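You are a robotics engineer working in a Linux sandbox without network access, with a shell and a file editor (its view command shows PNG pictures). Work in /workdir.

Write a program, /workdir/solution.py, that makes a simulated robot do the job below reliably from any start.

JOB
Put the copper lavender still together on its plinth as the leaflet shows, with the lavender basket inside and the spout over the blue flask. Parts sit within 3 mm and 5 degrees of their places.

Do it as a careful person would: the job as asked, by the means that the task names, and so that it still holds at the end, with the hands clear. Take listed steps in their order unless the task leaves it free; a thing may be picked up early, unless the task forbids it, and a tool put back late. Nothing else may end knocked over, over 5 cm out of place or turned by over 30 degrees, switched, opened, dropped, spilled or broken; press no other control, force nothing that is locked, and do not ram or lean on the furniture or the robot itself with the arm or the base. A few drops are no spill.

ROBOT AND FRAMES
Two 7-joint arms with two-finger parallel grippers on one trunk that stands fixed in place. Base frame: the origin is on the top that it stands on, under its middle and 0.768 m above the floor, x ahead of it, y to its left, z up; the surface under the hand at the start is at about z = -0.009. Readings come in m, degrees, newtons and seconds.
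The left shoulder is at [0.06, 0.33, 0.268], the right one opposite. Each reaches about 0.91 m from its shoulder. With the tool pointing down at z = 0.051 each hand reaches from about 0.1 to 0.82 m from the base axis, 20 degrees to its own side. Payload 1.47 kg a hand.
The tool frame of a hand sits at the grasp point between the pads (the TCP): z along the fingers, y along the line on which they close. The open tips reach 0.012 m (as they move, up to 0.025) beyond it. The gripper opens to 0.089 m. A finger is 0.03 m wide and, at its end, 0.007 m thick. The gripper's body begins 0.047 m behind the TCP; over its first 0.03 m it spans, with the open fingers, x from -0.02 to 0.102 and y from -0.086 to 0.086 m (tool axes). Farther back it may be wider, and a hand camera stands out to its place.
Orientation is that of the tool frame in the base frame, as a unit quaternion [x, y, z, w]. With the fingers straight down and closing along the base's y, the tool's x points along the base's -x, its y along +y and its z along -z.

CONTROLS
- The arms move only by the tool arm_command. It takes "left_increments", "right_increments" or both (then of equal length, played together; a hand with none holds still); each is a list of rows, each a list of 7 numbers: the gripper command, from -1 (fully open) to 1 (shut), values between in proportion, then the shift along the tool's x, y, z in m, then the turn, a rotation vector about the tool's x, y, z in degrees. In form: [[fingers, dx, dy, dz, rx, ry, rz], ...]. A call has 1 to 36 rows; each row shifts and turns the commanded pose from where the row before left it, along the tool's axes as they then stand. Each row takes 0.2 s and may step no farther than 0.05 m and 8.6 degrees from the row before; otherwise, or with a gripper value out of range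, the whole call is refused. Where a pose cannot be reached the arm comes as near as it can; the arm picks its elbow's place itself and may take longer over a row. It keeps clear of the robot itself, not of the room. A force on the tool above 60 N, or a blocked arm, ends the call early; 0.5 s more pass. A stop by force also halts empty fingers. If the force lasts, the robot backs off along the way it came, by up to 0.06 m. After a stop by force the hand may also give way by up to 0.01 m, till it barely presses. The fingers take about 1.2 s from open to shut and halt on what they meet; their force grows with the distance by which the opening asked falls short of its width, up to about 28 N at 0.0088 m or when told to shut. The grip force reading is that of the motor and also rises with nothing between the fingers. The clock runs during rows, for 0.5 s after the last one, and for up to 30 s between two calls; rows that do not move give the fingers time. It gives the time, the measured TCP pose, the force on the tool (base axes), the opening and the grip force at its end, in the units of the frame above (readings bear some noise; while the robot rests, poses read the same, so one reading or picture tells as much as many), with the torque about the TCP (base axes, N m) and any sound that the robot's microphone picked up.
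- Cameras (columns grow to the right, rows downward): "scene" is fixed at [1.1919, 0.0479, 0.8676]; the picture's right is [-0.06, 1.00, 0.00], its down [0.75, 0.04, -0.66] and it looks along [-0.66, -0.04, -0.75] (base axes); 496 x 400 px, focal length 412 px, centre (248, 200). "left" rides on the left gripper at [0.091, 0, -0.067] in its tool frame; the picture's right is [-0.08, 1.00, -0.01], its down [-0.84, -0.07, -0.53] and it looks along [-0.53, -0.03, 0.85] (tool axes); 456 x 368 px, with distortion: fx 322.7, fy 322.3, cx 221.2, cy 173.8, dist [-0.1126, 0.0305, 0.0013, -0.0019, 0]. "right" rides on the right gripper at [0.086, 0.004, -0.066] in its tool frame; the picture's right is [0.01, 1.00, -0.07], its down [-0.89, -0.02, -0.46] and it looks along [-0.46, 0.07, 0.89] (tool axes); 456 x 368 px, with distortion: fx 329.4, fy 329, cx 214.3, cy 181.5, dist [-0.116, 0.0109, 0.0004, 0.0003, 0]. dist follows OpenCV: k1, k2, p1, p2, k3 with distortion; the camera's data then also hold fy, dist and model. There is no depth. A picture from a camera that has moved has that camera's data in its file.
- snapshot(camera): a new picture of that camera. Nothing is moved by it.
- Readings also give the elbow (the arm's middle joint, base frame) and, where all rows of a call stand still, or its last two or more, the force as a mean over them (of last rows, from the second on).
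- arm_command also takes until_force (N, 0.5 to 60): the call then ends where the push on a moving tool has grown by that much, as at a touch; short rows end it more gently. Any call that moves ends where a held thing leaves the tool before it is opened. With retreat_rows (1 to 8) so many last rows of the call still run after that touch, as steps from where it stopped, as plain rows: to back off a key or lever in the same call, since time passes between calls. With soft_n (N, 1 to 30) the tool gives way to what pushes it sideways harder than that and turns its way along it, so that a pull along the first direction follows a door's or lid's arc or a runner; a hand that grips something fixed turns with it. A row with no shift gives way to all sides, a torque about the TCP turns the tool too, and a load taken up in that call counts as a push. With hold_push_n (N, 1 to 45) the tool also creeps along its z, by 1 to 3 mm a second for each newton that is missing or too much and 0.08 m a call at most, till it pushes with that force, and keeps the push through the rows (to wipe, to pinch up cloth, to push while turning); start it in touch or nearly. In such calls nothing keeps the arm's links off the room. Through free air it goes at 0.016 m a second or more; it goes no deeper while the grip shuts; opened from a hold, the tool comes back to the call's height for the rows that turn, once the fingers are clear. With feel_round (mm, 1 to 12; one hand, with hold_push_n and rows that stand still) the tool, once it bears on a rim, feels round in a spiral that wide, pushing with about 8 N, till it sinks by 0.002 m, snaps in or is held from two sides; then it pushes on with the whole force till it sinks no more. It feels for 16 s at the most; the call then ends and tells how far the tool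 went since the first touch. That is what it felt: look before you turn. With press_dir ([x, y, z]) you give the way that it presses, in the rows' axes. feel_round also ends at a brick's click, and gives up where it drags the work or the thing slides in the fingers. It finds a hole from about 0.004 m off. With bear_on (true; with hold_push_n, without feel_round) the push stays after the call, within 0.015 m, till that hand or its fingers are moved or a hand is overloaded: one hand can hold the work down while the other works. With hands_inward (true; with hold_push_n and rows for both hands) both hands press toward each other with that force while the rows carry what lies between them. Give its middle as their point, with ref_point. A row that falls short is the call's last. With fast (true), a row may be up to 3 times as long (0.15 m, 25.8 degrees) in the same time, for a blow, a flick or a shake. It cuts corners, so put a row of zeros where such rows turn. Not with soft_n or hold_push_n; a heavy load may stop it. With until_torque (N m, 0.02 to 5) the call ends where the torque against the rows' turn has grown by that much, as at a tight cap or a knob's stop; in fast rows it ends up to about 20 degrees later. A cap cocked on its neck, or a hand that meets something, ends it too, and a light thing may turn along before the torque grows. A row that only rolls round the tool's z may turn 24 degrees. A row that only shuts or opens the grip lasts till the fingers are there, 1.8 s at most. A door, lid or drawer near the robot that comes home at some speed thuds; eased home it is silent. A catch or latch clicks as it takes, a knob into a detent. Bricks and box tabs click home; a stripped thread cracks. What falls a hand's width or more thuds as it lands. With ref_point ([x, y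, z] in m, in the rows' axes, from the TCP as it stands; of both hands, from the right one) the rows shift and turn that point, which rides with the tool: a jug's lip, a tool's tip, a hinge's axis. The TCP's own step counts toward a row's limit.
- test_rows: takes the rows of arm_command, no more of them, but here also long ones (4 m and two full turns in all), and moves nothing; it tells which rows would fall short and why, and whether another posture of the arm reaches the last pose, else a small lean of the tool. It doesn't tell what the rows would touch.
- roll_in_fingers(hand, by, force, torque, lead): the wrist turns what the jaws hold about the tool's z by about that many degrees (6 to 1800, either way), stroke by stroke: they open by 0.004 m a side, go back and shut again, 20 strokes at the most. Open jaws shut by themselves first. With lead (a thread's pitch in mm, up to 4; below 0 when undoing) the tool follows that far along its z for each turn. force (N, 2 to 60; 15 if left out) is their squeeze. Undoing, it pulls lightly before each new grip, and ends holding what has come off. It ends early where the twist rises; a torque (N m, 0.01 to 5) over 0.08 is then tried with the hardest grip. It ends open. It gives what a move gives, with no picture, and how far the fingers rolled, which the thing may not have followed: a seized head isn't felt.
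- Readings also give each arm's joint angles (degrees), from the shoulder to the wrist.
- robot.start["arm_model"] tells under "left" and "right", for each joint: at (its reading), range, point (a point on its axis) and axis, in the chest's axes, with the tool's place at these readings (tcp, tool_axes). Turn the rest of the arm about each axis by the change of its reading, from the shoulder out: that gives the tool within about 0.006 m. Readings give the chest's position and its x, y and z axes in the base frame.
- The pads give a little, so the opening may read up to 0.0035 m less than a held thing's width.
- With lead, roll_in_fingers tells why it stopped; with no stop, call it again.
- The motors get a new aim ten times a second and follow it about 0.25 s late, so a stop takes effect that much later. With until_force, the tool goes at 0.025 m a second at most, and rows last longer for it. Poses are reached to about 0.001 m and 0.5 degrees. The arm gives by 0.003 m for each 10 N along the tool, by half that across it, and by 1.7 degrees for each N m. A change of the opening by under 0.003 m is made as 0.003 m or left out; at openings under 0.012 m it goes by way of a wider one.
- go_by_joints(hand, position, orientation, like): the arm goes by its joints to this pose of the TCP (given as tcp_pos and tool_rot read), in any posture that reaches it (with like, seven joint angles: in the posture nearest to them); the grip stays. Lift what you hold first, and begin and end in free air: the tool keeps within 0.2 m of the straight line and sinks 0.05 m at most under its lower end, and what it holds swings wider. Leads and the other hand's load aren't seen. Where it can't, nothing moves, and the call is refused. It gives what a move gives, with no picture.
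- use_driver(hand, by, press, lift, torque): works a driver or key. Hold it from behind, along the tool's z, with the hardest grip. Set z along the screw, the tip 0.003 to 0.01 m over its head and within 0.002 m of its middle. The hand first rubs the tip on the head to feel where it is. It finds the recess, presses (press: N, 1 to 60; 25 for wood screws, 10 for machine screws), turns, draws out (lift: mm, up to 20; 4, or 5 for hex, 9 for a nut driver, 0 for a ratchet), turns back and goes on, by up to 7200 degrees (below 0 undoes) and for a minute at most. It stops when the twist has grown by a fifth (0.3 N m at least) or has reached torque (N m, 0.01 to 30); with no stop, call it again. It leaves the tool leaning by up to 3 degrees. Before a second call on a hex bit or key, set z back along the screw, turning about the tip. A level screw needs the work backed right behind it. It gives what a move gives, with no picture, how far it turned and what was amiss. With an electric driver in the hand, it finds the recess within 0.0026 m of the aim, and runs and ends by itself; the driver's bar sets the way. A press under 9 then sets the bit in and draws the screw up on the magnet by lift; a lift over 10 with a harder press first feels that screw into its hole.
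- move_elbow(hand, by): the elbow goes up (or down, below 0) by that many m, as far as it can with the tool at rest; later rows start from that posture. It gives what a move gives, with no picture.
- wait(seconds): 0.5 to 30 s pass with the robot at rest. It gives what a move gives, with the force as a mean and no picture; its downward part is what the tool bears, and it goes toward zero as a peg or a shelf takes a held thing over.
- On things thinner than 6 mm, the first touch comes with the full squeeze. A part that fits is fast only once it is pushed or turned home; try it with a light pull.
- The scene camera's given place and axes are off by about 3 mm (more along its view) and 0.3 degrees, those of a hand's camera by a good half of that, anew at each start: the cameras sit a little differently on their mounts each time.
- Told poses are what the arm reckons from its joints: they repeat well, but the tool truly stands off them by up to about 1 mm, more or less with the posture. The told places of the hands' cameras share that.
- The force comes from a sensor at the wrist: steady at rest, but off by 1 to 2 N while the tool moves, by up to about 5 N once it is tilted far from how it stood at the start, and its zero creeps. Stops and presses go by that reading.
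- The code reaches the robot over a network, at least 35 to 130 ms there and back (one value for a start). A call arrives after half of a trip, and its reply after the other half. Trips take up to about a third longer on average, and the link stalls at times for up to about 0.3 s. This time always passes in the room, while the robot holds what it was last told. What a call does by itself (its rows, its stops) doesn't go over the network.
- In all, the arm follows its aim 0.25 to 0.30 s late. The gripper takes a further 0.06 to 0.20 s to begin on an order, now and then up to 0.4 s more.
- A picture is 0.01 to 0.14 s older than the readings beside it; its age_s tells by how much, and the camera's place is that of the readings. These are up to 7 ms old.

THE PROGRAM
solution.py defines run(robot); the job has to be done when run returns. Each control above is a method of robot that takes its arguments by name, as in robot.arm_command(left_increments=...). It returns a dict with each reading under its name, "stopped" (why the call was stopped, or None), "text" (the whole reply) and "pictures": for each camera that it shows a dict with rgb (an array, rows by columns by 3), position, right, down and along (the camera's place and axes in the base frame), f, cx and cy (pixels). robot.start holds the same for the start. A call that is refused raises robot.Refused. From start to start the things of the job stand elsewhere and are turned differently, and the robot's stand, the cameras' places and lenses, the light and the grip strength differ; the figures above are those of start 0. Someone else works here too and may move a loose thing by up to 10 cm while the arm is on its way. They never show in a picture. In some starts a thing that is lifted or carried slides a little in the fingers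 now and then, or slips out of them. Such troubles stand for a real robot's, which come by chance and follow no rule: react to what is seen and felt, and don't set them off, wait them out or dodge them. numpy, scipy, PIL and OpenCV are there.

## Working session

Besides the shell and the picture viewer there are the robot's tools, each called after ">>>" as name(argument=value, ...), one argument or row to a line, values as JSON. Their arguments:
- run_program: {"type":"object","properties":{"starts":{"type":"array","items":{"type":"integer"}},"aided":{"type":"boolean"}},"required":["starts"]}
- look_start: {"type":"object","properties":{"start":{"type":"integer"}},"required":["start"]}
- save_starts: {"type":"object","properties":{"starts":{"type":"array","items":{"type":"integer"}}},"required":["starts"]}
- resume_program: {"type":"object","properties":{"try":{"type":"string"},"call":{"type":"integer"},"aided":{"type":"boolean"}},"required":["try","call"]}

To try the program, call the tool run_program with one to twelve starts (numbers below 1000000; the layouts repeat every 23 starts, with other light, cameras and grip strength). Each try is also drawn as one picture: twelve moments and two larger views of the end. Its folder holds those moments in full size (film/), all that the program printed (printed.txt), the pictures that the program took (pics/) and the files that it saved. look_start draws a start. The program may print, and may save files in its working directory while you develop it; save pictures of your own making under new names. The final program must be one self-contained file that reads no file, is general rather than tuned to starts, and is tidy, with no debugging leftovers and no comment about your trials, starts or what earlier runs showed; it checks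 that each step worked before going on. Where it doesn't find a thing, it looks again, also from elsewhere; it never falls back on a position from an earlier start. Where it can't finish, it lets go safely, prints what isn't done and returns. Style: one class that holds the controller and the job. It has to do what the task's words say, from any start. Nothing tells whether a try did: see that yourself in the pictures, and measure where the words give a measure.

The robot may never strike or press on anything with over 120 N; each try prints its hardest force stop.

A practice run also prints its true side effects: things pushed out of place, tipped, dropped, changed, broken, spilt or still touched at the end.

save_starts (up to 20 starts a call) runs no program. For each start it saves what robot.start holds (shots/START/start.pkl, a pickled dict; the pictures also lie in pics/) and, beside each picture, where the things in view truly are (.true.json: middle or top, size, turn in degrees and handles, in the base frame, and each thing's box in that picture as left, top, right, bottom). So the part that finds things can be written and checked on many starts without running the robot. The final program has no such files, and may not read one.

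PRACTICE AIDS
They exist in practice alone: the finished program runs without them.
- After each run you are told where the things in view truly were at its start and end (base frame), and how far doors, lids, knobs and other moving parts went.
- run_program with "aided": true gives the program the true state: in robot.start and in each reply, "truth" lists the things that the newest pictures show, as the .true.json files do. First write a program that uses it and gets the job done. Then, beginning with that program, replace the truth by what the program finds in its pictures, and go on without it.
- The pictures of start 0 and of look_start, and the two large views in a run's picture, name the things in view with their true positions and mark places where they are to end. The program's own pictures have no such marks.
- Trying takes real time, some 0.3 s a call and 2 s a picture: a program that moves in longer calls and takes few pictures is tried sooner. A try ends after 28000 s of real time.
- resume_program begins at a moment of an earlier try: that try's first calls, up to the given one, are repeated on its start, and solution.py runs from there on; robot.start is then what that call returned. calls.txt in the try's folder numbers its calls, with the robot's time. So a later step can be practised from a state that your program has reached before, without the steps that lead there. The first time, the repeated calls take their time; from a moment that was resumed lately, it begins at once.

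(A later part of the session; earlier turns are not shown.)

View /workdir/runs/025_start1015/film.png

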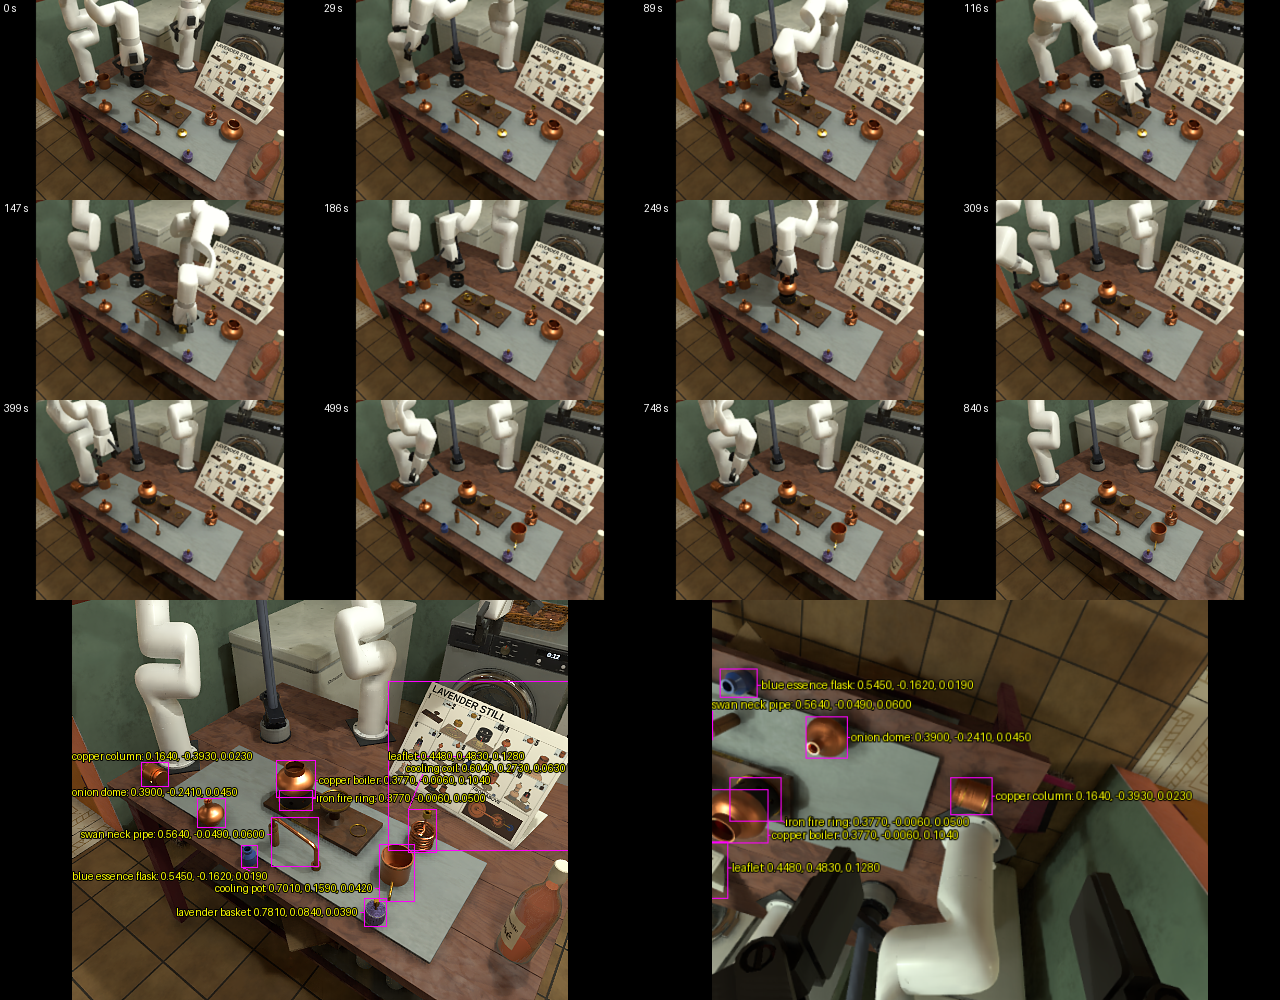

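```bash
cd /workdir && sed -n 60,531p src/40_class.py
```

```text
            self.poses[held.name] = self.tool(held.hand) @ held.grip
            self.lose(held.name)
            self.held, self.shaken = None, True
            raise Mishap(f"the {held.name} slipped out of the fingers")

    def drive(self, hand, tools, pace=0.04, **options):
        """Takes the tool through the poses, at most pace a row; tells whether it ended early.

        Rows go on from the pose last commanded, which the arm always misses by a little.
        """
        rows, here = [], self.tool(hand)
        if self.arrived(hand, self.aims[hand], 2 * MM, 0.7):
            here = 0.25 * here + 0.75 * self.aims[hand]
        for there in tools:
            shift = there[:3, 3] - here[:3, 3]
            rotvec = Rotation.from_matrix(here[:3, :3].T @ there[:3, :3]).as_rotvec(degrees=True)
            count = int(max(np.linalg.norm(shift) / pace, np.linalg.norm(rotvec) / 8.4)) + 1
            for k in range(count):
                axes = here[:3, :3] @ Rotation.from_rotvec(rotvec * k / count, degrees=True).as_matrix()
                rows.append(np.r_[shift @ axes, rotvec] / count)
            here = there
        self.aims[hand] = here
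        return self.send(hand, rows, **options)

    def rest(self, hand):
        """Stands still for a moment, while the fingers get to their opening."""
        self.send(hand, np.zeros((2, 6)))

    def set_fingers(self, hand, opening):
        self.fingers[hand] = float(np.clip(1 - 2 * opening / FULL_OPENING, -1, 1))

    def go_by_joints(self, hand, tool):
        """Leaves the way to a pose in free air to the robot, which ends in the planned posture."""
        self.aims[hand] = tool
        with suppress(self.robot.Refused):
            self.note(self.robot.go_by_joints(
                hand=hand, position=tool[:3, 3].tolist(),
                orientation=Rotation.from_matrix(tool[:3, :3]).as_quat().tolist(),
                like=solve(self.arms[hand], [tool])[0][0].tolist()))

    def travel(self, hand, tool):
        """Takes a hand through free air to a pose, clear of all that is known."""
        for attempt in range(3):
            if attempt:
                self.swing_over(hand, tool if attempt == 1 else self.parking[hand])
            self.follow(hand, self.route(hand, tool))
            if self.arrived(hand, tool):
                return
            if "force" in (self.reading["stopped"] or ""):
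                self.shaken = True
                break
        self.shunned.append((hand, tool))
        raise Mishap(f"the {hand} hand did not get to its pose")

    def follow(self, hand, tools):
        """Drives along a way, pausing to right the arm before it twists or sags towards anything."""
        arm, gaps_at = self.arms[hand], self.clearance(hand)
        while len(tools):
            postures = [self.joints(hand)]
            for tool in tools:
                postures.append(solve(arm, [tool], postures[-1])[0][0])
            drifted, planned = np.array(postures[1:]), solve(arm, tools)[0]
            sagging = gaps_at(tools, drifted) < gaps_at(tools, planned) - 3 * MM
            twisting = np.abs(drifted - planned)[:, 2] > TWISTED + 15
            count = max(np.argmax([*(sagging | twisting), True]), 2)
            if self.drive(hand, tools[:count], pace=0.049):
                return
            self.right_arm(hand, gaps_at)
            tools = tools[count:]

    def swing_over(self, hand, tool):
        """Takes a hand up and across to above a pose, into the posture that the plans count on."""
        arm = self.arms[hand]
        height = ABOVE_ALL + (0.12 if self.held and self.held.hand == hand else 0)
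        up = self.raised(hand, self.tool(hand), self.joints(hand), height)[0]
        over = self.raised(hand, tool, solve(arm, [tool])[0][0], height)[0]
        self.drive(hand, self.route(hand, up) if self.poses else [up])
        if min(self.tool(hand)[2, 3], over[2, 3]) > height - 0.03 or not self.poses:
            self.go_by_joints(hand, over)

    def right_arm(self, hand, gaps_at):
        """Untwists the upper arm where there is room for that, or else lifts the elbow."""
        arm, tool = self.arms[hand], self.tool(hand)
        postures = np.linspace(self.joints(hand), solve(arm, [tool])[0][0], 7)
        tools, points, _ = forward(arm, postures)
        stray = np.linalg.norm((tools - tool)[:, :3, 3], axis=1)
        if (np.ptp(postures[:, 2]) > TWISTED and stray.max() < 0.08 and stray[-1] < 2 * MM
                and gaps_at(tools, postures).min() > 0.016 and np.ptp(self.intrusion(tools)) < 0.02):
            self.go_by_joints(hand, tool)
        elif points[-1, 3, 2] - points[0, 3, 2] > 0.01:
            with suppress(self.robot.Refused):
                self.note(self.robot.move_elbow(hand=hand, by=0.3))

    def bad_record(self, hand, tools):
        """A cost for poses like those at which this hand has already failed."""
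        cost = np.zeros(len(tools))
        for failed in (tool for culprit, tool in self.shunned if culprit == hand):
            cost += 4 * ((np.linalg.norm(tools[:, :3, 3] - failed[:3, 3], axis=1) < 0.1)
                         & (np.sum(tools[:, :3, :3] * failed[:3, :3], (1, 2)) > 2.7))
        return cost

    def arrived(self, hand, tool, shift=4 * MM, angle=2):
        here = self.tool(hand)
        return np.linalg.norm((here - tool)[:3, 3]) < shift and angle_between(here, tool) < angle

    def park(self, hand):
        if not self.arrived(hand, self.parking[hand]):
            self.travel(hand, self.parking[hand])
            if abs(self.reading[hand + "_joint angles"][2]) > 15:
                self.go_by_joints(hand, self.parking[hand])

    def snapshot(self, camera):
        return self.make_view(camera, self.robot.snapshot(camera=camera)["pictures"][camera])

    # ------------------------------------------------------------ planning

    def points_of(self, name, pose):
        return moved(pose @ self.size_of(name), SKINS[name][0])

    def on_station(self, place):
        """The upright pose at a place given in the station's nominal mm."""
        return self.poses["station"] @ frame(moved(self.size_of("station"), place))

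    def resting(self, name, attitude, spots):
        """The poses of a thing that is turned that way and rests on each of the spots."""
        foot = [*self.middle(name, attitude)[:2], self.points_of(name, attitude)[:, 2].min()]
        poses = np.tile(attitude, (len(spots), 1, 1))
        poses[:, :3, 3] = np.reshape(spots, (-1, 3)) - foot
        return poses

    def table_height(self):
        return self.on_station(BOARD.low)[2, 3]

    def in_station(self, points):
        return moved(inverse(self.poses["station"] @ self.size_of("station")), points)

    def intrusion(self, tools):
        """How deep each pose takes a hand into the space round the board, where other things stand."""
        reach = 0.1 if self.held else 0.02
        corners = np.array([(0, 0.05, reach), (0, -0.05, reach), (0.12, 0, -0.05), (0, 0, -0.12),
                            (0, 0, -0.25)])
        points = corners @ tools[:, :3, :3].transpose(0, 2, 1) + tools[:, None, :3, 3]
        tallest = np.interp(beyond(BOARD, self.in_station(points)), (35, 60, 120), (0, 0.19, 0.28))
        return np.maximum(tallest - points[..., 2] + [0, 0, 0, 0.05, 0.06], 0).max(1)

    def surroundings(self, hand, without=None, alone=False):
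        """What a hand has to keep clear of: the things as points and the robot as balls.

        With alone, the other arm is taken to be parked.
        """
        skipped = (without, self.held and self.held.name)
        points = np.vstack([self.points_of(name, pose) for name, pose in self.poses.items()
                            if name not in skipped])
        other = other_hand(hand)
        tool = self.parking[other] if alone else self.tool(other)
        joints = solve(self.arms[other], [tool])[0] if alone else self.joints(other)
        balls = np.vstack([self.trunk, arm_balls(self.arms[other], joints)[0] + [0, 0, 0, ARMS_APART],
                           [*moved(tool, (0.02, 0, -0.07)), 0.11 + ARMS_APART]])
        tree = cKDTree(points)
        return SimpleNamespace(tree=tree, balls=balls, housing=housing_gaps(self.arms[hand], tree))

    def choose_parking(self):
        """Lets the arms wait as far aside as their shoulders can turn beside the leaflet."""
        for hand, arm in self.arms.items():
            free = SWINGS[self.surroundings(hand).housing > 0.013]
            self.parking[hand] = waiting_pose(arm, free.max(initial=-5))

    def gaps(self, hand, tools, joints, opening, around, load=None, far=0.04):
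        """For each pose, how far the hand, its load and the arm are from anything, up to far."""
        tools = np.asarray(tools)
        points = hand_skin(round(opening / MM))
        if load is not None:
            points = np.vstack([points, load])
        points = points @ tools[:, :3, :3].transpose(0, 2, 1) + tools[:, None, :3, 3]
        links = arm_balls(self.arms[hand], joints)
        centres, radii = links[..., :3], links[..., 3]
        swings = np.atleast_2d(joints)[:, 0] * self.arms[hand].mirror[0]
        link_gaps = around.tree.query(centres, distance_upper_bound=0.16)[0] - radii
        return np.min(np.broadcast_arrays(
            far, around.tree.query(points, distance_upper_bound=far)[0].min(1),
            points[..., 2].min(1) - self.table_height(),
            ball_gap(points[:, ::5], around.balls).min(1) / 2,
            2 * np.interp(swings, SWINGS, around.housing, left=far),
            link_gaps[:, 1:4].min(1) + 0.03, link_gaps[:, 4:].min(1) / 2,
            (ball_gap(centres, around.balls) - radii)[:, 8:].min(1) / 2), axis=0)

    def raised(self, hand, tool, joints, height, aside=(0, 0)):
        """The pose and joints nearest to these with the TCP at least that high, and so far aside."""
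        if tool[2, 3] >= height and not any(aside):
            return tool, joints
        arm, shift = self.arms[hand], np.r_[aside, max(height - tool[2, 3], 0)]
        inward = unit((arm.shoulder - tool[:3, 3]) * [1, 1, 0])
        tools = [frame(shift + inward * pull) @ tool for pull in sorted(np.arange(-0.2, 0.3, 0.02), key=abs)]
        solved, reached = solve(arm, tools, joints)
        best = np.argmin(np.where(reached, strain(solved) + 0.3 * np.arange(len(tools)), np.inf))
        return (tools[best], solved[best]) if reached[best] else (tool, joints)

    def leg(self, hand, start, end):
        """Poses a row apart between two (pose, joints), on a straight line if the arm can."""
        arm, (here, first), (there, last) = self.arms[hand], start, end
        pace, spin = (0.03, 7.0) if self.held else (0.042, 8.0)
        curve_poses = forward(arm, np.linspace(first, last, 9))[0]
        turned = sum(map(angle_between, curve_poses, curve_poses[1:]))
        count = int(max(np.linalg.norm((there - here)[:3, 3]) / pace, turned / spin)) + 1
        joints = np.linspace(first, last, count + 1)[1:]
        tools = forward(arm, joints)[0]
        tools[-1] = there
        straight = tools.copy()
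        straight[:, :3, 3] = np.linspace(here[:3, 3], there[:3, 3], count + 1)[1:]
        solved, reached = solve(arm, straight, joints)
        return (straight, solved) if reached.all() else (tools, joints)

    def ways(self, hand, start, end):
        """Poses and joints along ways between two (pose, joints): low ones first, then detours."""
        ends = np.array([start[0], end[0]])
        lowest = ends[:, 2, 3].min()
        shapes = [(height, (0, 0), (0, 0)) for height in np.arange(lowest, lowest + 0.45, 0.035)]
        for height in np.linspace(lowest, 0.5, 90):
            backwards = -ends[:, :2, 2] * np.clip(height - ends[:, 2:3, 3], 0, 0.3)
            slanted, scattered = self.chance.integers(2, size=(2, 2, 1))
            shapes.append((height, *self.chance.normal(slanted * backwards, scattered * 0.06)))
        for height, first, last in shapes:
            stops = [start, self.raised(hand, *start, height, first), self.raised(hand, *end, height, last), end]
            legs = [self.leg(hand, a, b) for a, b in zip(stops, stops[1:]) if a[0] is not b[0]]
            yield [np.concatenate([[origin], *column]) for origin, column in zip(start, zip(*legs))]

    def clearance(self, hand):
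        """A function that gives the gaps at rows of poses and joints, for a hand as it is now."""
        around, load = self.surroundings(hand), None
        opening = max(self.opening(hand), (1 - self.fingers[hand]) * FULL_OPENING / 2)
        if self.held and self.held.hand == hand:
            load = self.points_of(self.held.name, self.held.grip)[::3]
        return lambda tools, joints: self.gaps(hand, tools, joints, opening, around, load, 0.025)

    def route(self, hand, tool):
        """The poses along the lowest clear way to a pose; none if there is no such way."""
        (joints,), (reached,) = solve(self.arms[hand], [tool])
        if not reached:
            return []
        gaps_at, ends = self.clearance(hand), np.array([self.tool(hand), tool])
        end_gaps = gaps_at(ends, [self.joints(hand), joints])
        pardon = max(2 * MM - end_gaps[0], 0)

        def room(tools, postures):
            """The gap at each pose as a share of the gap wanted, which is less near a tight end."""
            from_ends = np.linalg.norm(tools[:, None, :3, 3] - ends[:, :3, 3], axis=2)
            wanted = np.clip(np.min(0.8 * end_gaps + 0.12 * from_ends, 1), 0.002, 0.022)
            granted = np.max(self.intrusion(ends) * (from_ends < 0.2), 1) + 0.02
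            gaps = gaps_at(tools, postures) + pardon * np.maximum(1 - from_ends[:, 0] / 0.1, 0)
            return np.minimum(gaps / wanted, 1) - 3 * (self.intrusion(tools) - granted).clip(0, 0.12), gaps

        best = (0.35, [])
        for count, way in enumerate(self.ways(hand, (ends[0], self.joints(hand)), (tool, joints))):
            shares, gaps = room(*way)
            tight = np.flatnonzero(gaps[:-1] + gaps[1:] < 0.045)
            if shares.min() > best[0] and len(tight):
                between = [np.concatenate(np.linspace(row[tight], row[tight + 1], 5)[1:-1]) for row in way]
                shares = np.r_[shares, room(*between)[0]]
            best = max(best, (shares.min(), way[0][1:]), key=lambda option: option[0])
            if best[0] > 0.995 - 0.0025 * count:
                break
        return best[1]

    def way_out(self, hand):
        """The poses by which a load leaves its spot: straight up, or backwards from under something."""
        tool, gaps_at = self.tool(hand), self.clearance(hand)
        clear = lifted(tool, 8 * MM)
        ways = [np.linspace(clear, end, 9)[1:] for end in (lifted(clear, APPROACH), backed(clear, APPROACH))]
        up, back = (gaps_at(way, solve(self.arms[hand], way)[0]).min() for way in ways)
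        return [clear, ways[1][-1]] if up < 6 * MM and back > up + MM else [lifted(tool, 0.03)]

    def stances(self, hand, target, distance, slant, unlike, along):
        """Costs, tool poses, joints and eyes of the ways in which a hand can look at a point."""
        ways = grid(np.arange(0, 360, 20), slant + np.array([-30, -15, 0, 15, 30]), (1, 1.25, 1.6, 2.1))
        dip = np.degrees(np.arccos(self.mounts[hand][2, 2]))
        tools = np.array([hand_attitude(heading, tip - dip) for heading, tip, _ in ways])
        cameras = tools @ self.mounts[hand]
        sights = cameras[:, :3, 2]
        eyes = target - distance * ways[:, 2:] * sights
        tools[:, :3, 3] = eyes - cameras[:, :3, 3]
        joints, reached = solve(self.arms[hand], tools)
        cost = (strain(joints) + np.abs(ways[:, 1] - slant) / 25 + 4 * ways[:, 2]
                + np.abs(joints - self.joints(hand)).max(1) / 150 + self.bad_record(hand, tools)
                + 40 * self.intrusion(tools)
                + 1.5 * (not self.arrived(other_hand(hand), self.parking[other_hand(hand)])))
        for view in unlike:
            likeness = sights @ unit(target - view.pose[:3, 3])
            cost += np.maximum(45 - np.degrees(np.arccos(likeness.clip(-1, 1))), 0) / 8
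        if along is not None:
            cost += 8 * np.linalg.norm(sights[:, None] - unit(np.array(along)), axis=2).min(1)
        return [(cost[k], hand, tools[k], joints[k], eyes[k])
                for k in np.flatnonzero(reached & (tools[:, 2, 3] > 0.15))]

    def look(self, target, distance, slant, hands=HANDS, unlike=(), along=None):
        """A picture of a point from a hand, about slant degrees off the vertical.

        It is taken from another side than the views in unlike and, if along is given, as
        nearly along one of those directions as can be.
        """
        options = [way for hand in hands for way in self.stances(hand, target, distance, slant, unlike, along)]
        around = {hand: self.surroundings(hand, alone=not self.held) for hand in hands}
        best = (np.inf, None, None)
        for cost, hand, tool, joints, eye in sorted(options, key=lambda option: option[0]):
            if cost > best[0]:
                break
            sight = np.linspace(eye, target + 0.075 * unit(eye - target), 12)
            cost += 8 * (around[hand].tree.query(sight)[0].min() < 0.01)
            if cost < best[0] and self.gaps(hand, [tool], joints, FULL_OPENING, around[hand])[0] > 0.025:
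                best = (cost, hand, tool)
        _, hand, tool = best
        if not hand:
            raise Mishap("no place was found to look from")
        if not self.held:
            self.park(other_hand(hand))
        if abs(self.reading[hand + "_joint angles"][2]) > FLIPPED:
            self.park(hand)
        self.set_fingers(hand, FULL_OPENING)
        self.travel(hand, tool)
        self.rest(hand)
        return self.snapshot(hand)

    def grasps_of(self, name):
        """All grasps of a part: the tool's pose in the part's frame, the widths and a cost."""
        wide, high = self.scale * MM
        for family in PARTS[name].grips:
            width = family.width * np.linalg.norm(family.askew[:3, 1] * [wide, wide, high])
            opening = min(width + family.spare * MM, FULL_OPENING)
            boxes = hand_boxes(opening)
            leans = np.r_[0:25:5, 30:family.lean + 1:10, family.lean]
            leans = np.unique(np.outer(leans[leans <= family.lean], (-1, 1)))
            for yaw, lean, side in grid(family.yaws, leans, (-1, 1) if family.at[1] else (1,)):
                sine, cosine = np.sin(np.radians(lean)), np.cos(np.radians(lean))
                lacking = family.floor - (family.height - family.depth * cosine - 15.5 * abs(sine))
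                aside = np.clip(lacking / max(abs(sine), 1e-6), 0, 8) * np.sign(lean)
                height = family.height + max(lacking - abs(aside * sine), 0)
                tool = (frame((family.at[0] * wide, 0, height * high)) @ family.askew @ hand_attitude(yaw, lean)
                        @ frame((-aside * MM, side * family.at[1] * wide,
                                 family.depth * MM - finger_tip(width))))
                own = self.points_of(name, inverse(tool))[::4, None]
                if not np.any(np.all((own > boxes[:, 0] - 2 * MM) & (own < boxes[:, 1] + 2 * MM), 2)):
                    yield SimpleNamespace(tool=tool, width=width, wide=opening,
                                          cost=family.cost + abs(lean) / 15 + abs(aside) / 6)

    def choose_grasp(self, name, goals, sink, hands=HANDS, origin=None, suits=None):
        """The best hand, grasp and goal to take a part from where it is to one of the goals."""
        grasps = list(filter(suits, self.grasps_of(name)))
        offsets = np.array([grasp.tool for grasp in grasps])
        picks = (self.poses[name] if origin is None else origin) @ offsets
        puts = np.reshape(goals, (-1, 4, 4)) @ offsets[:, None]
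        options = []
        for hand in hands:
            cost = (np.array([grasp.cost for grasp in grasps]) + 12 * self.intrusion(picks)
                    + self.reach_cost(hand, picks) + self.reach_cost(hand, lifted(picks, 0.03))
                    + 0.3 * self.reach_cost(hand, backed(picks, APPROACH)) + self.bad_record(hand, picks))
            usable = np.flatnonzero(np.isfinite(cost))
            if len(usable) and len(goals):
                cost = (cost[usable, None] + self.reach_cost(hand, puts[usable])
                        + self.reach_cost(hand, lifted(puts[usable], sink + HOVER)))
                options += [(cost[i, k], hand, usable[i], k) for i, k in np.argwhere(np.isfinite(cost))]
        around = {hand: self.surroundings(hand, without=name, alone=True) for hand in hands}
        known = {}

        def crowding(hand, tool, opening):
            key = (hand, round(opening, 3), *tool[:3].round(3).flat)
            if key not in known:
                tools = [backed(tool, distance) for distance in (2 * MM, 0.03, APPROACH)]
                gap = self.gaps(hand, tools, solve(self.arms[hand], tools)[0], opening,
                                around[hand], far=0.02)
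                known[key] = np.sum(0.02 / gap - 1) / 1.5 if gap.min() > 2.5 * MM else np.inf
            return known[key]

        best = SimpleNamespace(cost=np.inf)
        for cost, hand, i, k in sorted(options):
            if cost > best.cost or len(known) > (250 if best.cost < np.inf else 2500):
                break
            cost += crowding(hand, picks[i], grasps[i].wide)
            if cost < best.cost:
                cost += crowding(hand, puts[i, k], grasps[i].width + RELEASE)
            if cost < best.cost:
                best = SimpleNamespace(cost=cost, name=name, hand=hand, grasp=grasps[i], goal=goals[k],
                                       sink=sink, then=None)
        return best

    def reach_cost(self, hand, tools):
        """The arm's strain at each of an array of poses; infinite where it does not reach."""
        flat = tools.reshape(-1, 4, 4)
        _, first, back = np.unique(flat.round(4) + 0.0, axis=0, return_index=True, return_inverse=True)
        joints, reached = solve(self.arms[hand], flat[first])
        return np.where(reached, strain(joints) / 2, np.inf)[back].reshape(tools.shape[:-2])

    def free_spots(self, name, away_from=None):
        """A few handy spots on the board with room to set a part down."""
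        spots = self.ground(grid(np.arange(-380, 381, 20), np.arange(-160, 71, 20), [0]))
        things = np.vstack([self.points_of(other, pose) for other, pose in self.poses.items() if other != name])
        standing = things[things[:, 2] > self.poses["station"][2, 3] + 5 * MM]
        own = self.points_of(name, self.poses[name]) - self.middle(name, self.poses[name])
        room = cKDTree(standing[:, :2]).query(spots[:, :2])[0] - np.hypot(*own[:, :2].T).max()
        if away_from:
            room[np.linalg.norm(spots[:, :2] - self.poses[away_from][:2, 3], axis=1) < NEIGHBOURHOOD] = 0
        cost = (np.linalg.norm(spots - self.place_of(name)[:3, 3], axis=1) - 4 * room.clip(max=0.06)
                + 0.5 * np.linalg.norm(spots - self.poses[name][:3, 3], axis=1))
        chosen = []
        for k in np.argsort(cost):
            if room[k] > 0.015 and all(np.linalg.norm(spots[k] - spot) > 0.09 for spot in chosen):
                chosen.append(spots[k])
        return chosen[:8]

    def plan_aside(self, name, away_from=None):
        """A move that sets a part down on the board, as nearly upright as one grasp allows.

        A part that has to stay on its side is turned with its top towards the robot.
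        """
        if name == "pipe":
            return self.choose_grasp(name, [self.on_station(PIPE_REST)], PARTS[name].sink * MM)
        pose, spots = self.poses[name], self.free_spots(name, away_from)
        spin = turn("z", -np.degrees(np.arctan2(pose[2, 1], pose[2, 0])))
        for tilt in (0, 12, 25, 50 if tilt_of(pose) > 125 else tilt_of(pose)):
            yaws = range(0, 360, 30) if tilt <= 50 else (-30, 0, 30)
            goals = [self.resting(name, turn("z", yaw) @ turn("y", -tilt) @ spin, spots) for yaw in yaws]
            plan = self.choose_grasp(name, np.concatenate(goals), 0)
            if plan.cost < np.inf or tilt_of(pose) < tilt + 10:
                break
        return plan

    def neighbours(self, name):
        """The loose parts close to a part, nearest first."""
        distances = {other: np.linalg.norm((pose - self.poses[name])[:2, 3]) for other, pose in self.poses.items()
                     if other in PARTS and other not in (name, "pipe", *self.placed)}
        return [other for other in sorted(distances, key=distances.get) if distances[other] < NEIGHBOURHOOD]

    def plan_clearing(self, name):
        """A move that takes a loose neighbour away from a part that no hand can get at."""
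        for other in self.neighbours(name):
            if other in self.poses and self.inspect(other):
                plan = self.plan_aside(other, away_from=name in self.poses and name)
                if plan.cost < np.inf:
                    return plan
        raise Mishap(f"no way was found to take hold of the {name}")

    def plan_handover(self):
        """A move that takes the fallen pipe by its long leg, for the other hand to take it on."""
        plans = []
        for (giver, lean), yaw in product((("left", 50), ("right", -50)), (0, 180)):
            meeting = frame(MEETING) @ turn("x", lean) @ turn("z", yaw)
            plan = self.choose_grasp("pipe", [meeting], 0, [giver], suits=to_pass_on)
            plan.then = self.choose_grasp("pipe", [self.aim_for("pipe")], PARTS["pipe"].sink * MM,
                                          [other_hand(giver)], meeting, to_take_over)
            plan.cost += plan.then.cost
            plans.append(plan)
        return min(plans, key=lambda plan: plan.cost)

    def plan_laying(self):
        """A move that lays the fallen pipe down where there is room to take it by its long leg."""
        flat, spots = frame(axes=self.levelled("pipe", self.poses["pipe"])[:3, :3]), self.free_spots("pipe")
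        goals = np.concatenate([self.resting("pipe", turn("z", yaw) @ flat, spots) for yaw in range(0, 360, 30)])
        handy = [self.choose_grasp("pipe", goals, 0, [hand], frame(MEETING) @ flat, to_pass_on) for hand in HANDS]
        plan = self.choose_grasp("pipe", [plan.goal for plan in handy if plan.cost < np.inf], 0)
        return plan if plan.cost < np.inf else self.choose_grasp("pipe", goals, 0)

    def plan_move(self, name):
        """The move that takes a part to its seat or, where that is awkward, somewhere handier."""
        goal = self.aim_for(name)
        goals = [goal @ turn("z", yaw) for yaw in ([0] if name in KEYED else range(0, 360, 15))]
        plan = self.choose_grasp(name, goals, PARTS[name].sink * MM * self.scale[1])
        if plan.cost > 9 or tilt_of(self.poses[name]) > 35:
            aside = self.plan_aside(name)
            if aside.cost < plan.cost + (10 if tilt_of(self.poses[name]) > 35 else -6):
                plan = aside
        if name == "pipe" and plan.cost > 9:
            plan = min(plan, self.plan_handover(), key=lambda plan: plan.cost)
        return self.plan_laying() if name == "pipe" and plan.cost == np.inf else plan
```

```bash
cd /workdir && sed -n 222,402p src/10_shapes.py; cat src/30_arm.py
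```

```text
@cache
def attitudes(name, upset):
    """The ways a thing may be turned on a top: standing, or else leaning, lying or upended.

    It tips away from its spout, which would otherwise prop it up.
    """
    yaws = [turn("z", yaw) for yaw in range(0, 360, 10 if name in ("pipe", "leaflet") else 20)]
    if not upset:
        return yaws if name == "pipe" else [np.eye(4)]
    if name == "leaflet":
        return [yaw @ turn("x", -LEAFLET_LEAN) for yaw in yaws]
    if name == "pipe":
        return [yaw @ turn("x", tip) for yaw in yaws for tip in (-90, -55, 55, 90)]
    return ([yaw @ turn("y", -20) for yaw in yaws[::3]] + [yaw @ turn("y", -50) for yaw in yaws[::2]]
            + [yaw @ turn("y", -tip) for yaw in yaws for tip in (85, 115)] + [turn("y", 180)])


def beyond(piece, places):
    """How far places lie outside of a box's footprint; below zero within it."""
    return np.maximum(piece.low - places, places - piece.high)[..., :2].max(-1)


def share_within(name, places):
    """The share of places, given in a part's model, that lie well within its round hull."""
    within = np.zeros(len(places), bool)
    for piece in (piece for piece in SHAPES[name] if piece.kind == "lathe"):
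        radii = np.max(piece.solid * np.arange(piece.solid.shape[1]), 1) / 4
        girths = [np.interp(places[:, 2] + dz, np.arange(len(radii)) / 4, radii, 0, 0) for dz in (-3, 3)]
        within |= np.hypot(*places[:, :2].T) < np.minimum(*girths) - 1.5
    return within.mean()


def ray_span(low, high, points, rays):
    """How far along each ray it enters and leaves a box; it misses where enter > leave."""
    rays = np.where(np.abs(rays) < 1e-9, 1e-9, rays)
    a, b = (low - points) / rays, (high - points) / rays
    return np.minimum(a, b).max(-1).clip(0), np.maximum(a, b).min(-1)


def hidden_by(pieces, points, eye):
    """Which points the pieces hide from the eye. Thin tubes and the flat board hide nothing."""
    rays = unit(eye - points)
    hidden = np.zeros(len(points), bool)
    for piece in pieces:
        if piece.kind == "tube" or piece is BOARD:
            continue
        top = piece.high - (3 * UP if piece.kind == "box" else 0)
        enter, leave = ray_span(piece.low, top, points, rays)
        hit = np.flatnonzero((enter < leave) & ~hidden)
        if piece.kind == "lathe" and len(hit):
            far = np.linspace(enter[hit], leave[hit], int((leave - enter)[hit].max() / 1.5) + 2)
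            x, y, z = (points[hit, k] - piece.at[k] + far * rays[hit, k] for k in range(3))
            column = np.minimum(np.hypot(x, y) * 4, piece.solid.shape[1] - 1)
            hit = hit[piece.solid[(z * 4).astype(int), column.astype(int)].any(0)]
        hidden[hit] = True
    return hidden


def finger_tip(opening):
    """How far the finger tips reach beyond the TCP; they swing on 55 mm links."""
    return np.sqrt(0.055 ** 2 - (opening / 2 - 0.009) ** 2) - 0.030


def hand_boxes(opening):
    """Low and high corners, in the tool frame, of boxes that enclose a hand."""
    tip, pad = finger_tip(opening), opening / 2
    boxes = [((-0.024, -0.058, -0.077), (0.024, 0.058, -0.047)),
             ((-0.042, -0.058, -0.170), (0.042, 0.058, -0.077)),
             ((-0.054, -0.020, -0.122), (-0.042, 0.020, -0.078)),
             ((0.0, -0.030, -0.120), (0.120, 0.030, -0.050))]
    for thickness, back, front in ((0.007, tip - 0.009, tip), (0.012, tip - 0.04, tip - 0.009),
                                   (0.028, tip - 0.055, tip - 0.04), (0.05, -0.08, tip - 0.055)):
        outer = min(pad + thickness, 0.086)
        boxes += [((-0.0155, pad, back), (0.0155, outer, front)),
                  ((-0.0155, -outer, back), (0.0155, -pad, front))]
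    return np.array(boxes)


@cache
def hand_skin(opening_mm):
    """Points on a hand in its tool frame, closest together on the fingers."""
    steps = (6, 8, 6, 8, 2, 2, 3, 3, 5, 5, 6, 6)
    return MM * np.vstack([skin([box("hand", *corners / MM)], step)[0]
                           for corners, step in zip(hand_boxes(opening_mm * MM), steps)])


# ---------------------------------------------------------------- the job's data

def grip(width, height, depth, floor, lean, cost=0.0, spare=16, at=(0, 0), yaws=range(0, 360, 15),
         askew=np.eye(4)):
    """A family of grasps, in the part's nominal mm.

    The pads close on that width at that height, depth back from their tips, which stay above
    floor. The hand may lean by so many degrees about its closing line and comes in with spare
    more than the width. It may be turned by any of the yaws about the part's axis, or about
    an axis that is askew to it.
    """
    return SimpleNamespace(width=width, height=height, depth=depth, floor=floor, lean=lean,
                           cost=cost, spare=spare, at=at, yaws=yaws, askew=askew)


def by_the_ends(length):
    """Grasps from foot to top, for a part that lies with its side against something."""
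    return grip(length, length / 2, 5, -np.inf, 180, cost=4, yaws=(0, 180), askew=turn("x", 90))


def by_the_tube(x, z, slope):
    """Grasps with the very tips from all round a stretch of the pipe, for when it has fallen."""
    return grip(10.2, z, 3.6, -np.inf, 120, cost=6, at=(x, 0), askew=turn("y", slope))


def to_pass_on(grasp):
    """Whether a grasp of the pipe is on its long leg, from the side and with the camera below."""
    return grasp.tool[0, 3] > 0.055 and abs(grasp.tool[1, 2]) > 0.75 and grasp.tool[2, 0] < 0


def to_take_over(grasp):
    """Whether a grasp of the pipe is from above, leaning away from its long leg."""
    return grasp.tool[0, 2] > 0.3 and abs(grasp.tool[1, 2]) < 0.01 and grasp.tool[0, 3] < 0


def part(x, z, on, sink, *grips):
    """Where a part belongs, what it rests on, how far it goes down into that and how to take it."""
    return SimpleNamespace(place=(x, 0, z), on=on, sink=sink, grips=grips)


SEAT_Z = DECK_Z + 1.2
BOILER_Z = SEAT_Z + 43.2
COLUMN_Z = BOILER_Z + 65.4
POT_Z = STAND_Z + 0.8
COIL_Z = POT_Z + 3.8

# In the leaflet's order.
PARTS = {
    "burner": part(FIRE_X, SEAT_Z, "station", 6, grip(47.4, 13.5, 4.5, 9, 130)),
    "fire ring": part(FIRE_X, SEAT_Z, "station", 35, grip(5.9, 40, 14, 22, 45, at=(0, 43.3))),
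    "boiler": part(FIRE_X, BOILER_Z, "fire ring", 9, grip(55.8, 69, 7, 62, 110)),
    "column": part(FIRE_X, COLUMN_Z, "boiler", 12, grip(55.8, 46, 14, 20, 130)),
    "basket": part(FIRE_X, COLUMN_Z + 15, "column", 50,
                   grip(13.3, 60, 5.5, 54.5, 30), grip(45, 18, 8, 4, 130, cost=3), by_the_ends(65.4)),
    "dome": part(FIRE_X, COLUMN_Z + 53, "column", 26,
                 grip(21.5, 69, 7, 61.5, 30), grip(72, 29, 9, 14, 130, cost=3), by_the_ends(76.7)),
    "flask": part(FLASK_X, SEAT_Z, "station", 6,
                  grip(37.5, 20, 8, 9, 130), grip(23.6, 43, 5, 37.5, 60, cost=3), by_the_ends(47.4)),
    "cooling pot": part(STAND_X, POT_Z, "station", 6,
                        grip(72.5, 54, 14, 28, 130, yaws=range(60, 301, 15))),
    "coil": part(STAND_X, COIL_Z, "cooling pot", 69,
                 grip(21.6, 108, 9, 80, 45), grip(62, 30, 10, 4, 130, cost=3)),
    "pipe": part(FIRE_X + PIPE_HALF, COIL_Z + 100.6, "coil", 18,
                 grip(10.2, 86, 10, 60, 30, spare=24, yaws=(0, 180)),
                 by_the_tube(PIPE_HALF, 45, 0), by_the_tube(-25, 91.2, 101.4), by_the_tube(25, 81.1, 101.4)),
}
KEYED = ("cooling pot", "coil", "pipe")

# Once the second part is seen in its place, it answers for the first, which it hides or rests on.
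COVERED_BY = {"burner": "boiler", "fire ring": "boiler", "boiler": "column", "column": "dome",
              "basket": "dome", "coil": "pipe"}
ALLOWED_SHIFT, ALLOWED_ANGLE = 3 * MM, 5.0

# The plainest things come first, so that they are not mistaken for the others.
SEARCH_ORDER = ("leaflet", "flask", "basket", "burner", "fire ring", "boiler", "cooling pot", "dome",
                "coil", "column", "pipe")

# Where the hands look for the parts, in the station's nominal mm and to either side of its middle.
OVER_THE_BOARD = ((380, 30), (330, -150), (120, -110))
ROUND_THE_BOARD = ((130, 210), (400, 200), (500, -50), (250, -250))

# How a part may have shifted in the fingers: mm downward, and degrees about their closing line.
SLIDES = [(0, 0), (6, 0), (13, 0), (0, -12), (0, 12), (-8, 0), (0, -28), (0, 28)]

# A held part's play: mm along the tool's axes, then degrees about them.
USUAL_PLAY = (1, 0.4, 1.5, 0.5, 1.5, 0.05)
FLAT_PLAY = (1, 0.01, 1.5, 0.01, 1.5, 0.01)
ROLLING_PLAY = (1, 0.1, 1.5, 3, 1.5, 0.6)

# Where a part that will not go down into its seat is tried next, in mm from the aim.
NUDGES = [(0, 0), (0, 0), (2, 0), (-2, 0), (0, 2), (0, -2), (3, 3), (-3, -3), (3, -3), (-3, 3)]


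# ---------------------------------------------------------------- arms

FULL_OPENING = 0.089
RELEASE = 0.010
HOVER = 0.015
APPROACH = 0.07
ARMS_APART = 0.022
NEIGHBOURHOOD = 0.2
ABOVE_ALL = 0.37
TWISTED = 40
FLIPPED = 100
MEETING = (0.45, 0, 0.38)
SWINGS = np.arange(0, 181, 5)
FINGERS_DOWN = frame(axes=np.diag([-1.0, 1.0, -1.0]))
JOINT_LOW = np.array([-150, -85, -120, 34, -150, -75, -163])
JOINT_HIGH = np.array([150, 100, 120, 166, 150, 150, 163])
MAST = [(0, 0, 0.05, 0.07)] + [(-0.16 * up, 0, 0.1 + up, 0.025) for up in np.arange(0, 0.8, 0.03)]


def hand_attitude(heading, lean):
    """Fingers down and the camera facing the heading; lean tips the fingers that way."""
    return turn("z", heading) @ turn("y", -lean) @ FINGERS_DOWN


def waiting_pose(arm, free_swing):
    """Where a hand waits: high up and out to its side, swung no further left than is free."""
    swing = min(35 * np.sign(arm.shoulder[1]), free_swing)
    return frame([*arm.shoulder[:2], 0.42]) @ turn("z", swing) @ frame((0.32, 0, 0)) @ hand_attitude(180, 0)


def other_hand(hand):
    return HANDS[hand == "left"]


def arm_from(model, chest, hand):
    points = moved(chest, model["point"])
    return SimpleNamespace(
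        at=np.array(model["at"]), points=points, shoulder=points[0],
        axes=unit(np.array(model["axis"])) @ chest[:3, :3].T,
        tool=chest @ frame(model["tcp"], Rotation.from_matrix(model["tool_axes"]).as_matrix().T),
        mirror=np.array([-1, 1, -1, 1, -1, 1, -1]) if hand == "left" else np.ones(7))


def forward(arm, joints):
    """Tool poses, joint points and joint axes for rows of joint angles."""
    angles = np.radians(np.atleast_2d(joints) - arm.at)
    turned, shift = np.tile(np.eye(3), (len(angles), 1, 1)), np.zeros((len(angles), 3))
    points, axes = [], []
    for point, axis, angle in zip(arm.points, arm.axes, angles.T[..., None, None]):
        points.append(turned @ point + shift)
        axes.append(turned @ axis)
        cross = np.cross(np.eye(3), axis)
        turned = turned @ (np.eye(3) + np.sin(angle) * cross + (1 - np.cos(angle)) * (cross @ cross))
        shift = points[-1] - turned @ point
    motion = np.tile(np.eye(4), (len(angles), 1, 1))
    motion[:, :3, :3], motion[:, :3, 3] = turned, shift
    return motion @ arm.tool, np.stack(points, 1), np.stack(axes, 1)


def solve(arm, tools, seed=None):
    """Joint angles with the elbow up for tool poses, and which poses are reached."""
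    tools = np.asarray(tools)
    joints = np.tile([0.0, 10, 0, 110, 0, 60, 0], (len(tools), 1))
    if seed is None:
        wrist = tools[:, :3, 3] - 0.247 * tools[:, :3, 2] - arm.shoulder
        joints[:, 0] = np.degrees(np.arctan2(wrist[:, 1], wrist[:, 0]))
        heading = np.degrees(np.arctan2(-tools[:, 0, 1], tools[:, 1, 1]))
        joints[:, 6] = (joints[:, 0] - heading) % 360 - 180
        joints *= arm.mirror
    else:
        joints[:] = seed
    busy = np.arange(len(tools))
    for _ in range(18):
        reached, points, axes = forward(arm, joints[busy])
        twist = tools[busy, :3, :3] @ reached[:, :3, :3].transpose(0, 2, 1)
        miss = np.hstack([tools[busy, :3, 3] - reached[:, :3, 3],
                          0.3 * Rotation.from_matrix(twist).as_rotvec()])
        rates = np.concatenate([np.cross(axes, reached[:, None, :3, 3] - points), 0.3 * axes], 2)
        square = rates.transpose(0, 2, 1) @ rates + 2e-4 * np.eye(6)
        step = np.degrees(rates @ np.linalg.solve(square, miss[..., None]))[..., 0]
        step *= 20 / np.abs(step).max(1, keepdims=True).clip(20)
        unsolved = np.linalg.norm(miss, axis=1) > 1e-4
        busy = busy[unsolved]
        joints[busy] = np.clip(joints[busy] + step[unsolved], JOINT_LOW, JOINT_HIGH)
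        if not len(busy):
            break
    return joints, ~np.isin(np.arange(len(tools)), busy)


def unflipped(joints):
    """The same posture, told with the upper arm not twisted half round."""
    if abs(joints[2]) < FLIPPED:
        return joints
    return np.r_[joints[0] % 360 - 180, -joints[1], joints[2] % 360 - 180, joints[3:]]


def strain(joints):
    """A cost for postures that are twisted, folded up or stretched out."""
    _, lift, swivel, elbow, roll, _, spin = np.moveaxis(joints, -1, 0)
    return ((spin / 150) ** 4 + (roll / 90) ** 2 + (swivel / 70) ** 2
            + (np.maximum(55 - elbow, 0) / 15) ** 2 + (np.maximum(elbow - 152, 0) / 10) ** 2
            + (np.maximum(-50 - lift, 0) / 25) ** 2)


def arm_balls(arm, joints):
    """Balls (x, y, z, radius) round the links: 6 for shoulder and upper arm, then forearm and wrist."""
    tools, points, axes = forward(arm, joints)
    shoulder, elbow, wrist = points[:, 0], points[:, 3], points[:, 4]
    forearm = axes[:, 4] * np.sum((elbow - wrist) * axes[:, 4], 1, keepdims=True)
    outward = -arm.mirror[0] * axes
    balls = [(shoulder - 0.07 * outward[:, 1] + share * (elbow - shoulder), 0.065) for share in (0, 0.25)]
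    balls += [(shoulder + share * (elbow - shoulder), 0.075) for share in (0.25, 0.5, 0.75, 1)]
    balls += [(wrist + share * forearm, 0.058) for share in np.linspace(1, 0.125, 8)]
    balls += [(centre + 0.06 * outward[:, 3], 0.052) for centre in np.linspace(elbow, wrist + 0.68 * forearm, 3)]
    balls += [(wrist + share * forearm + 0.05 * outward[:, 5], 0.046) for share in (0, 0.13, 0.26)]
    balls += [(wrist, 0.075)]
    balls += [(tools[:, :3, 3] - back * tools[:, :3, 2], 0.06) for back in (0.26, 0.22, 0.18)]
    return np.stack([np.c_[centre, np.full(len(centre), radius)] for centre, radius in balls], 1)


def housing_gaps(arm, tree):
    """The room left to the housing on a shoulder's right while the arm turns left to each of SWINGS."""
    angles = np.radians(SWINGS)
    centres = arm.shoulder + 0.07 * np.c_[np.sin(angles), -np.cos(angles), 0 * angles]
    return np.minimum.accumulate(tree.query(centres)[0] - 0.057)


def ball_gap(points, balls):
    """The distance from each point to the nearest of the balls."""
    squared = (np.sum(points ** 2, -1)[..., None] - 2 * points @ balls[:, :3].T
               + np.sum(balls[:, :3] ** 2, 1))
    return (np.sqrt(np.abs(squared)) - balls[:, 3]).min(-1)


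def backed(tool, distance):
    return tool @ frame((0, 0, -distance))


def lifted(pose, height):
    return frame(UP * height) @ pose


class Mishap(Exception):
    """A step did not work out; the text tells what was seen or felt."""


class NotFound(Mishap):
    """A part was looked for everywhere in vain."""
```

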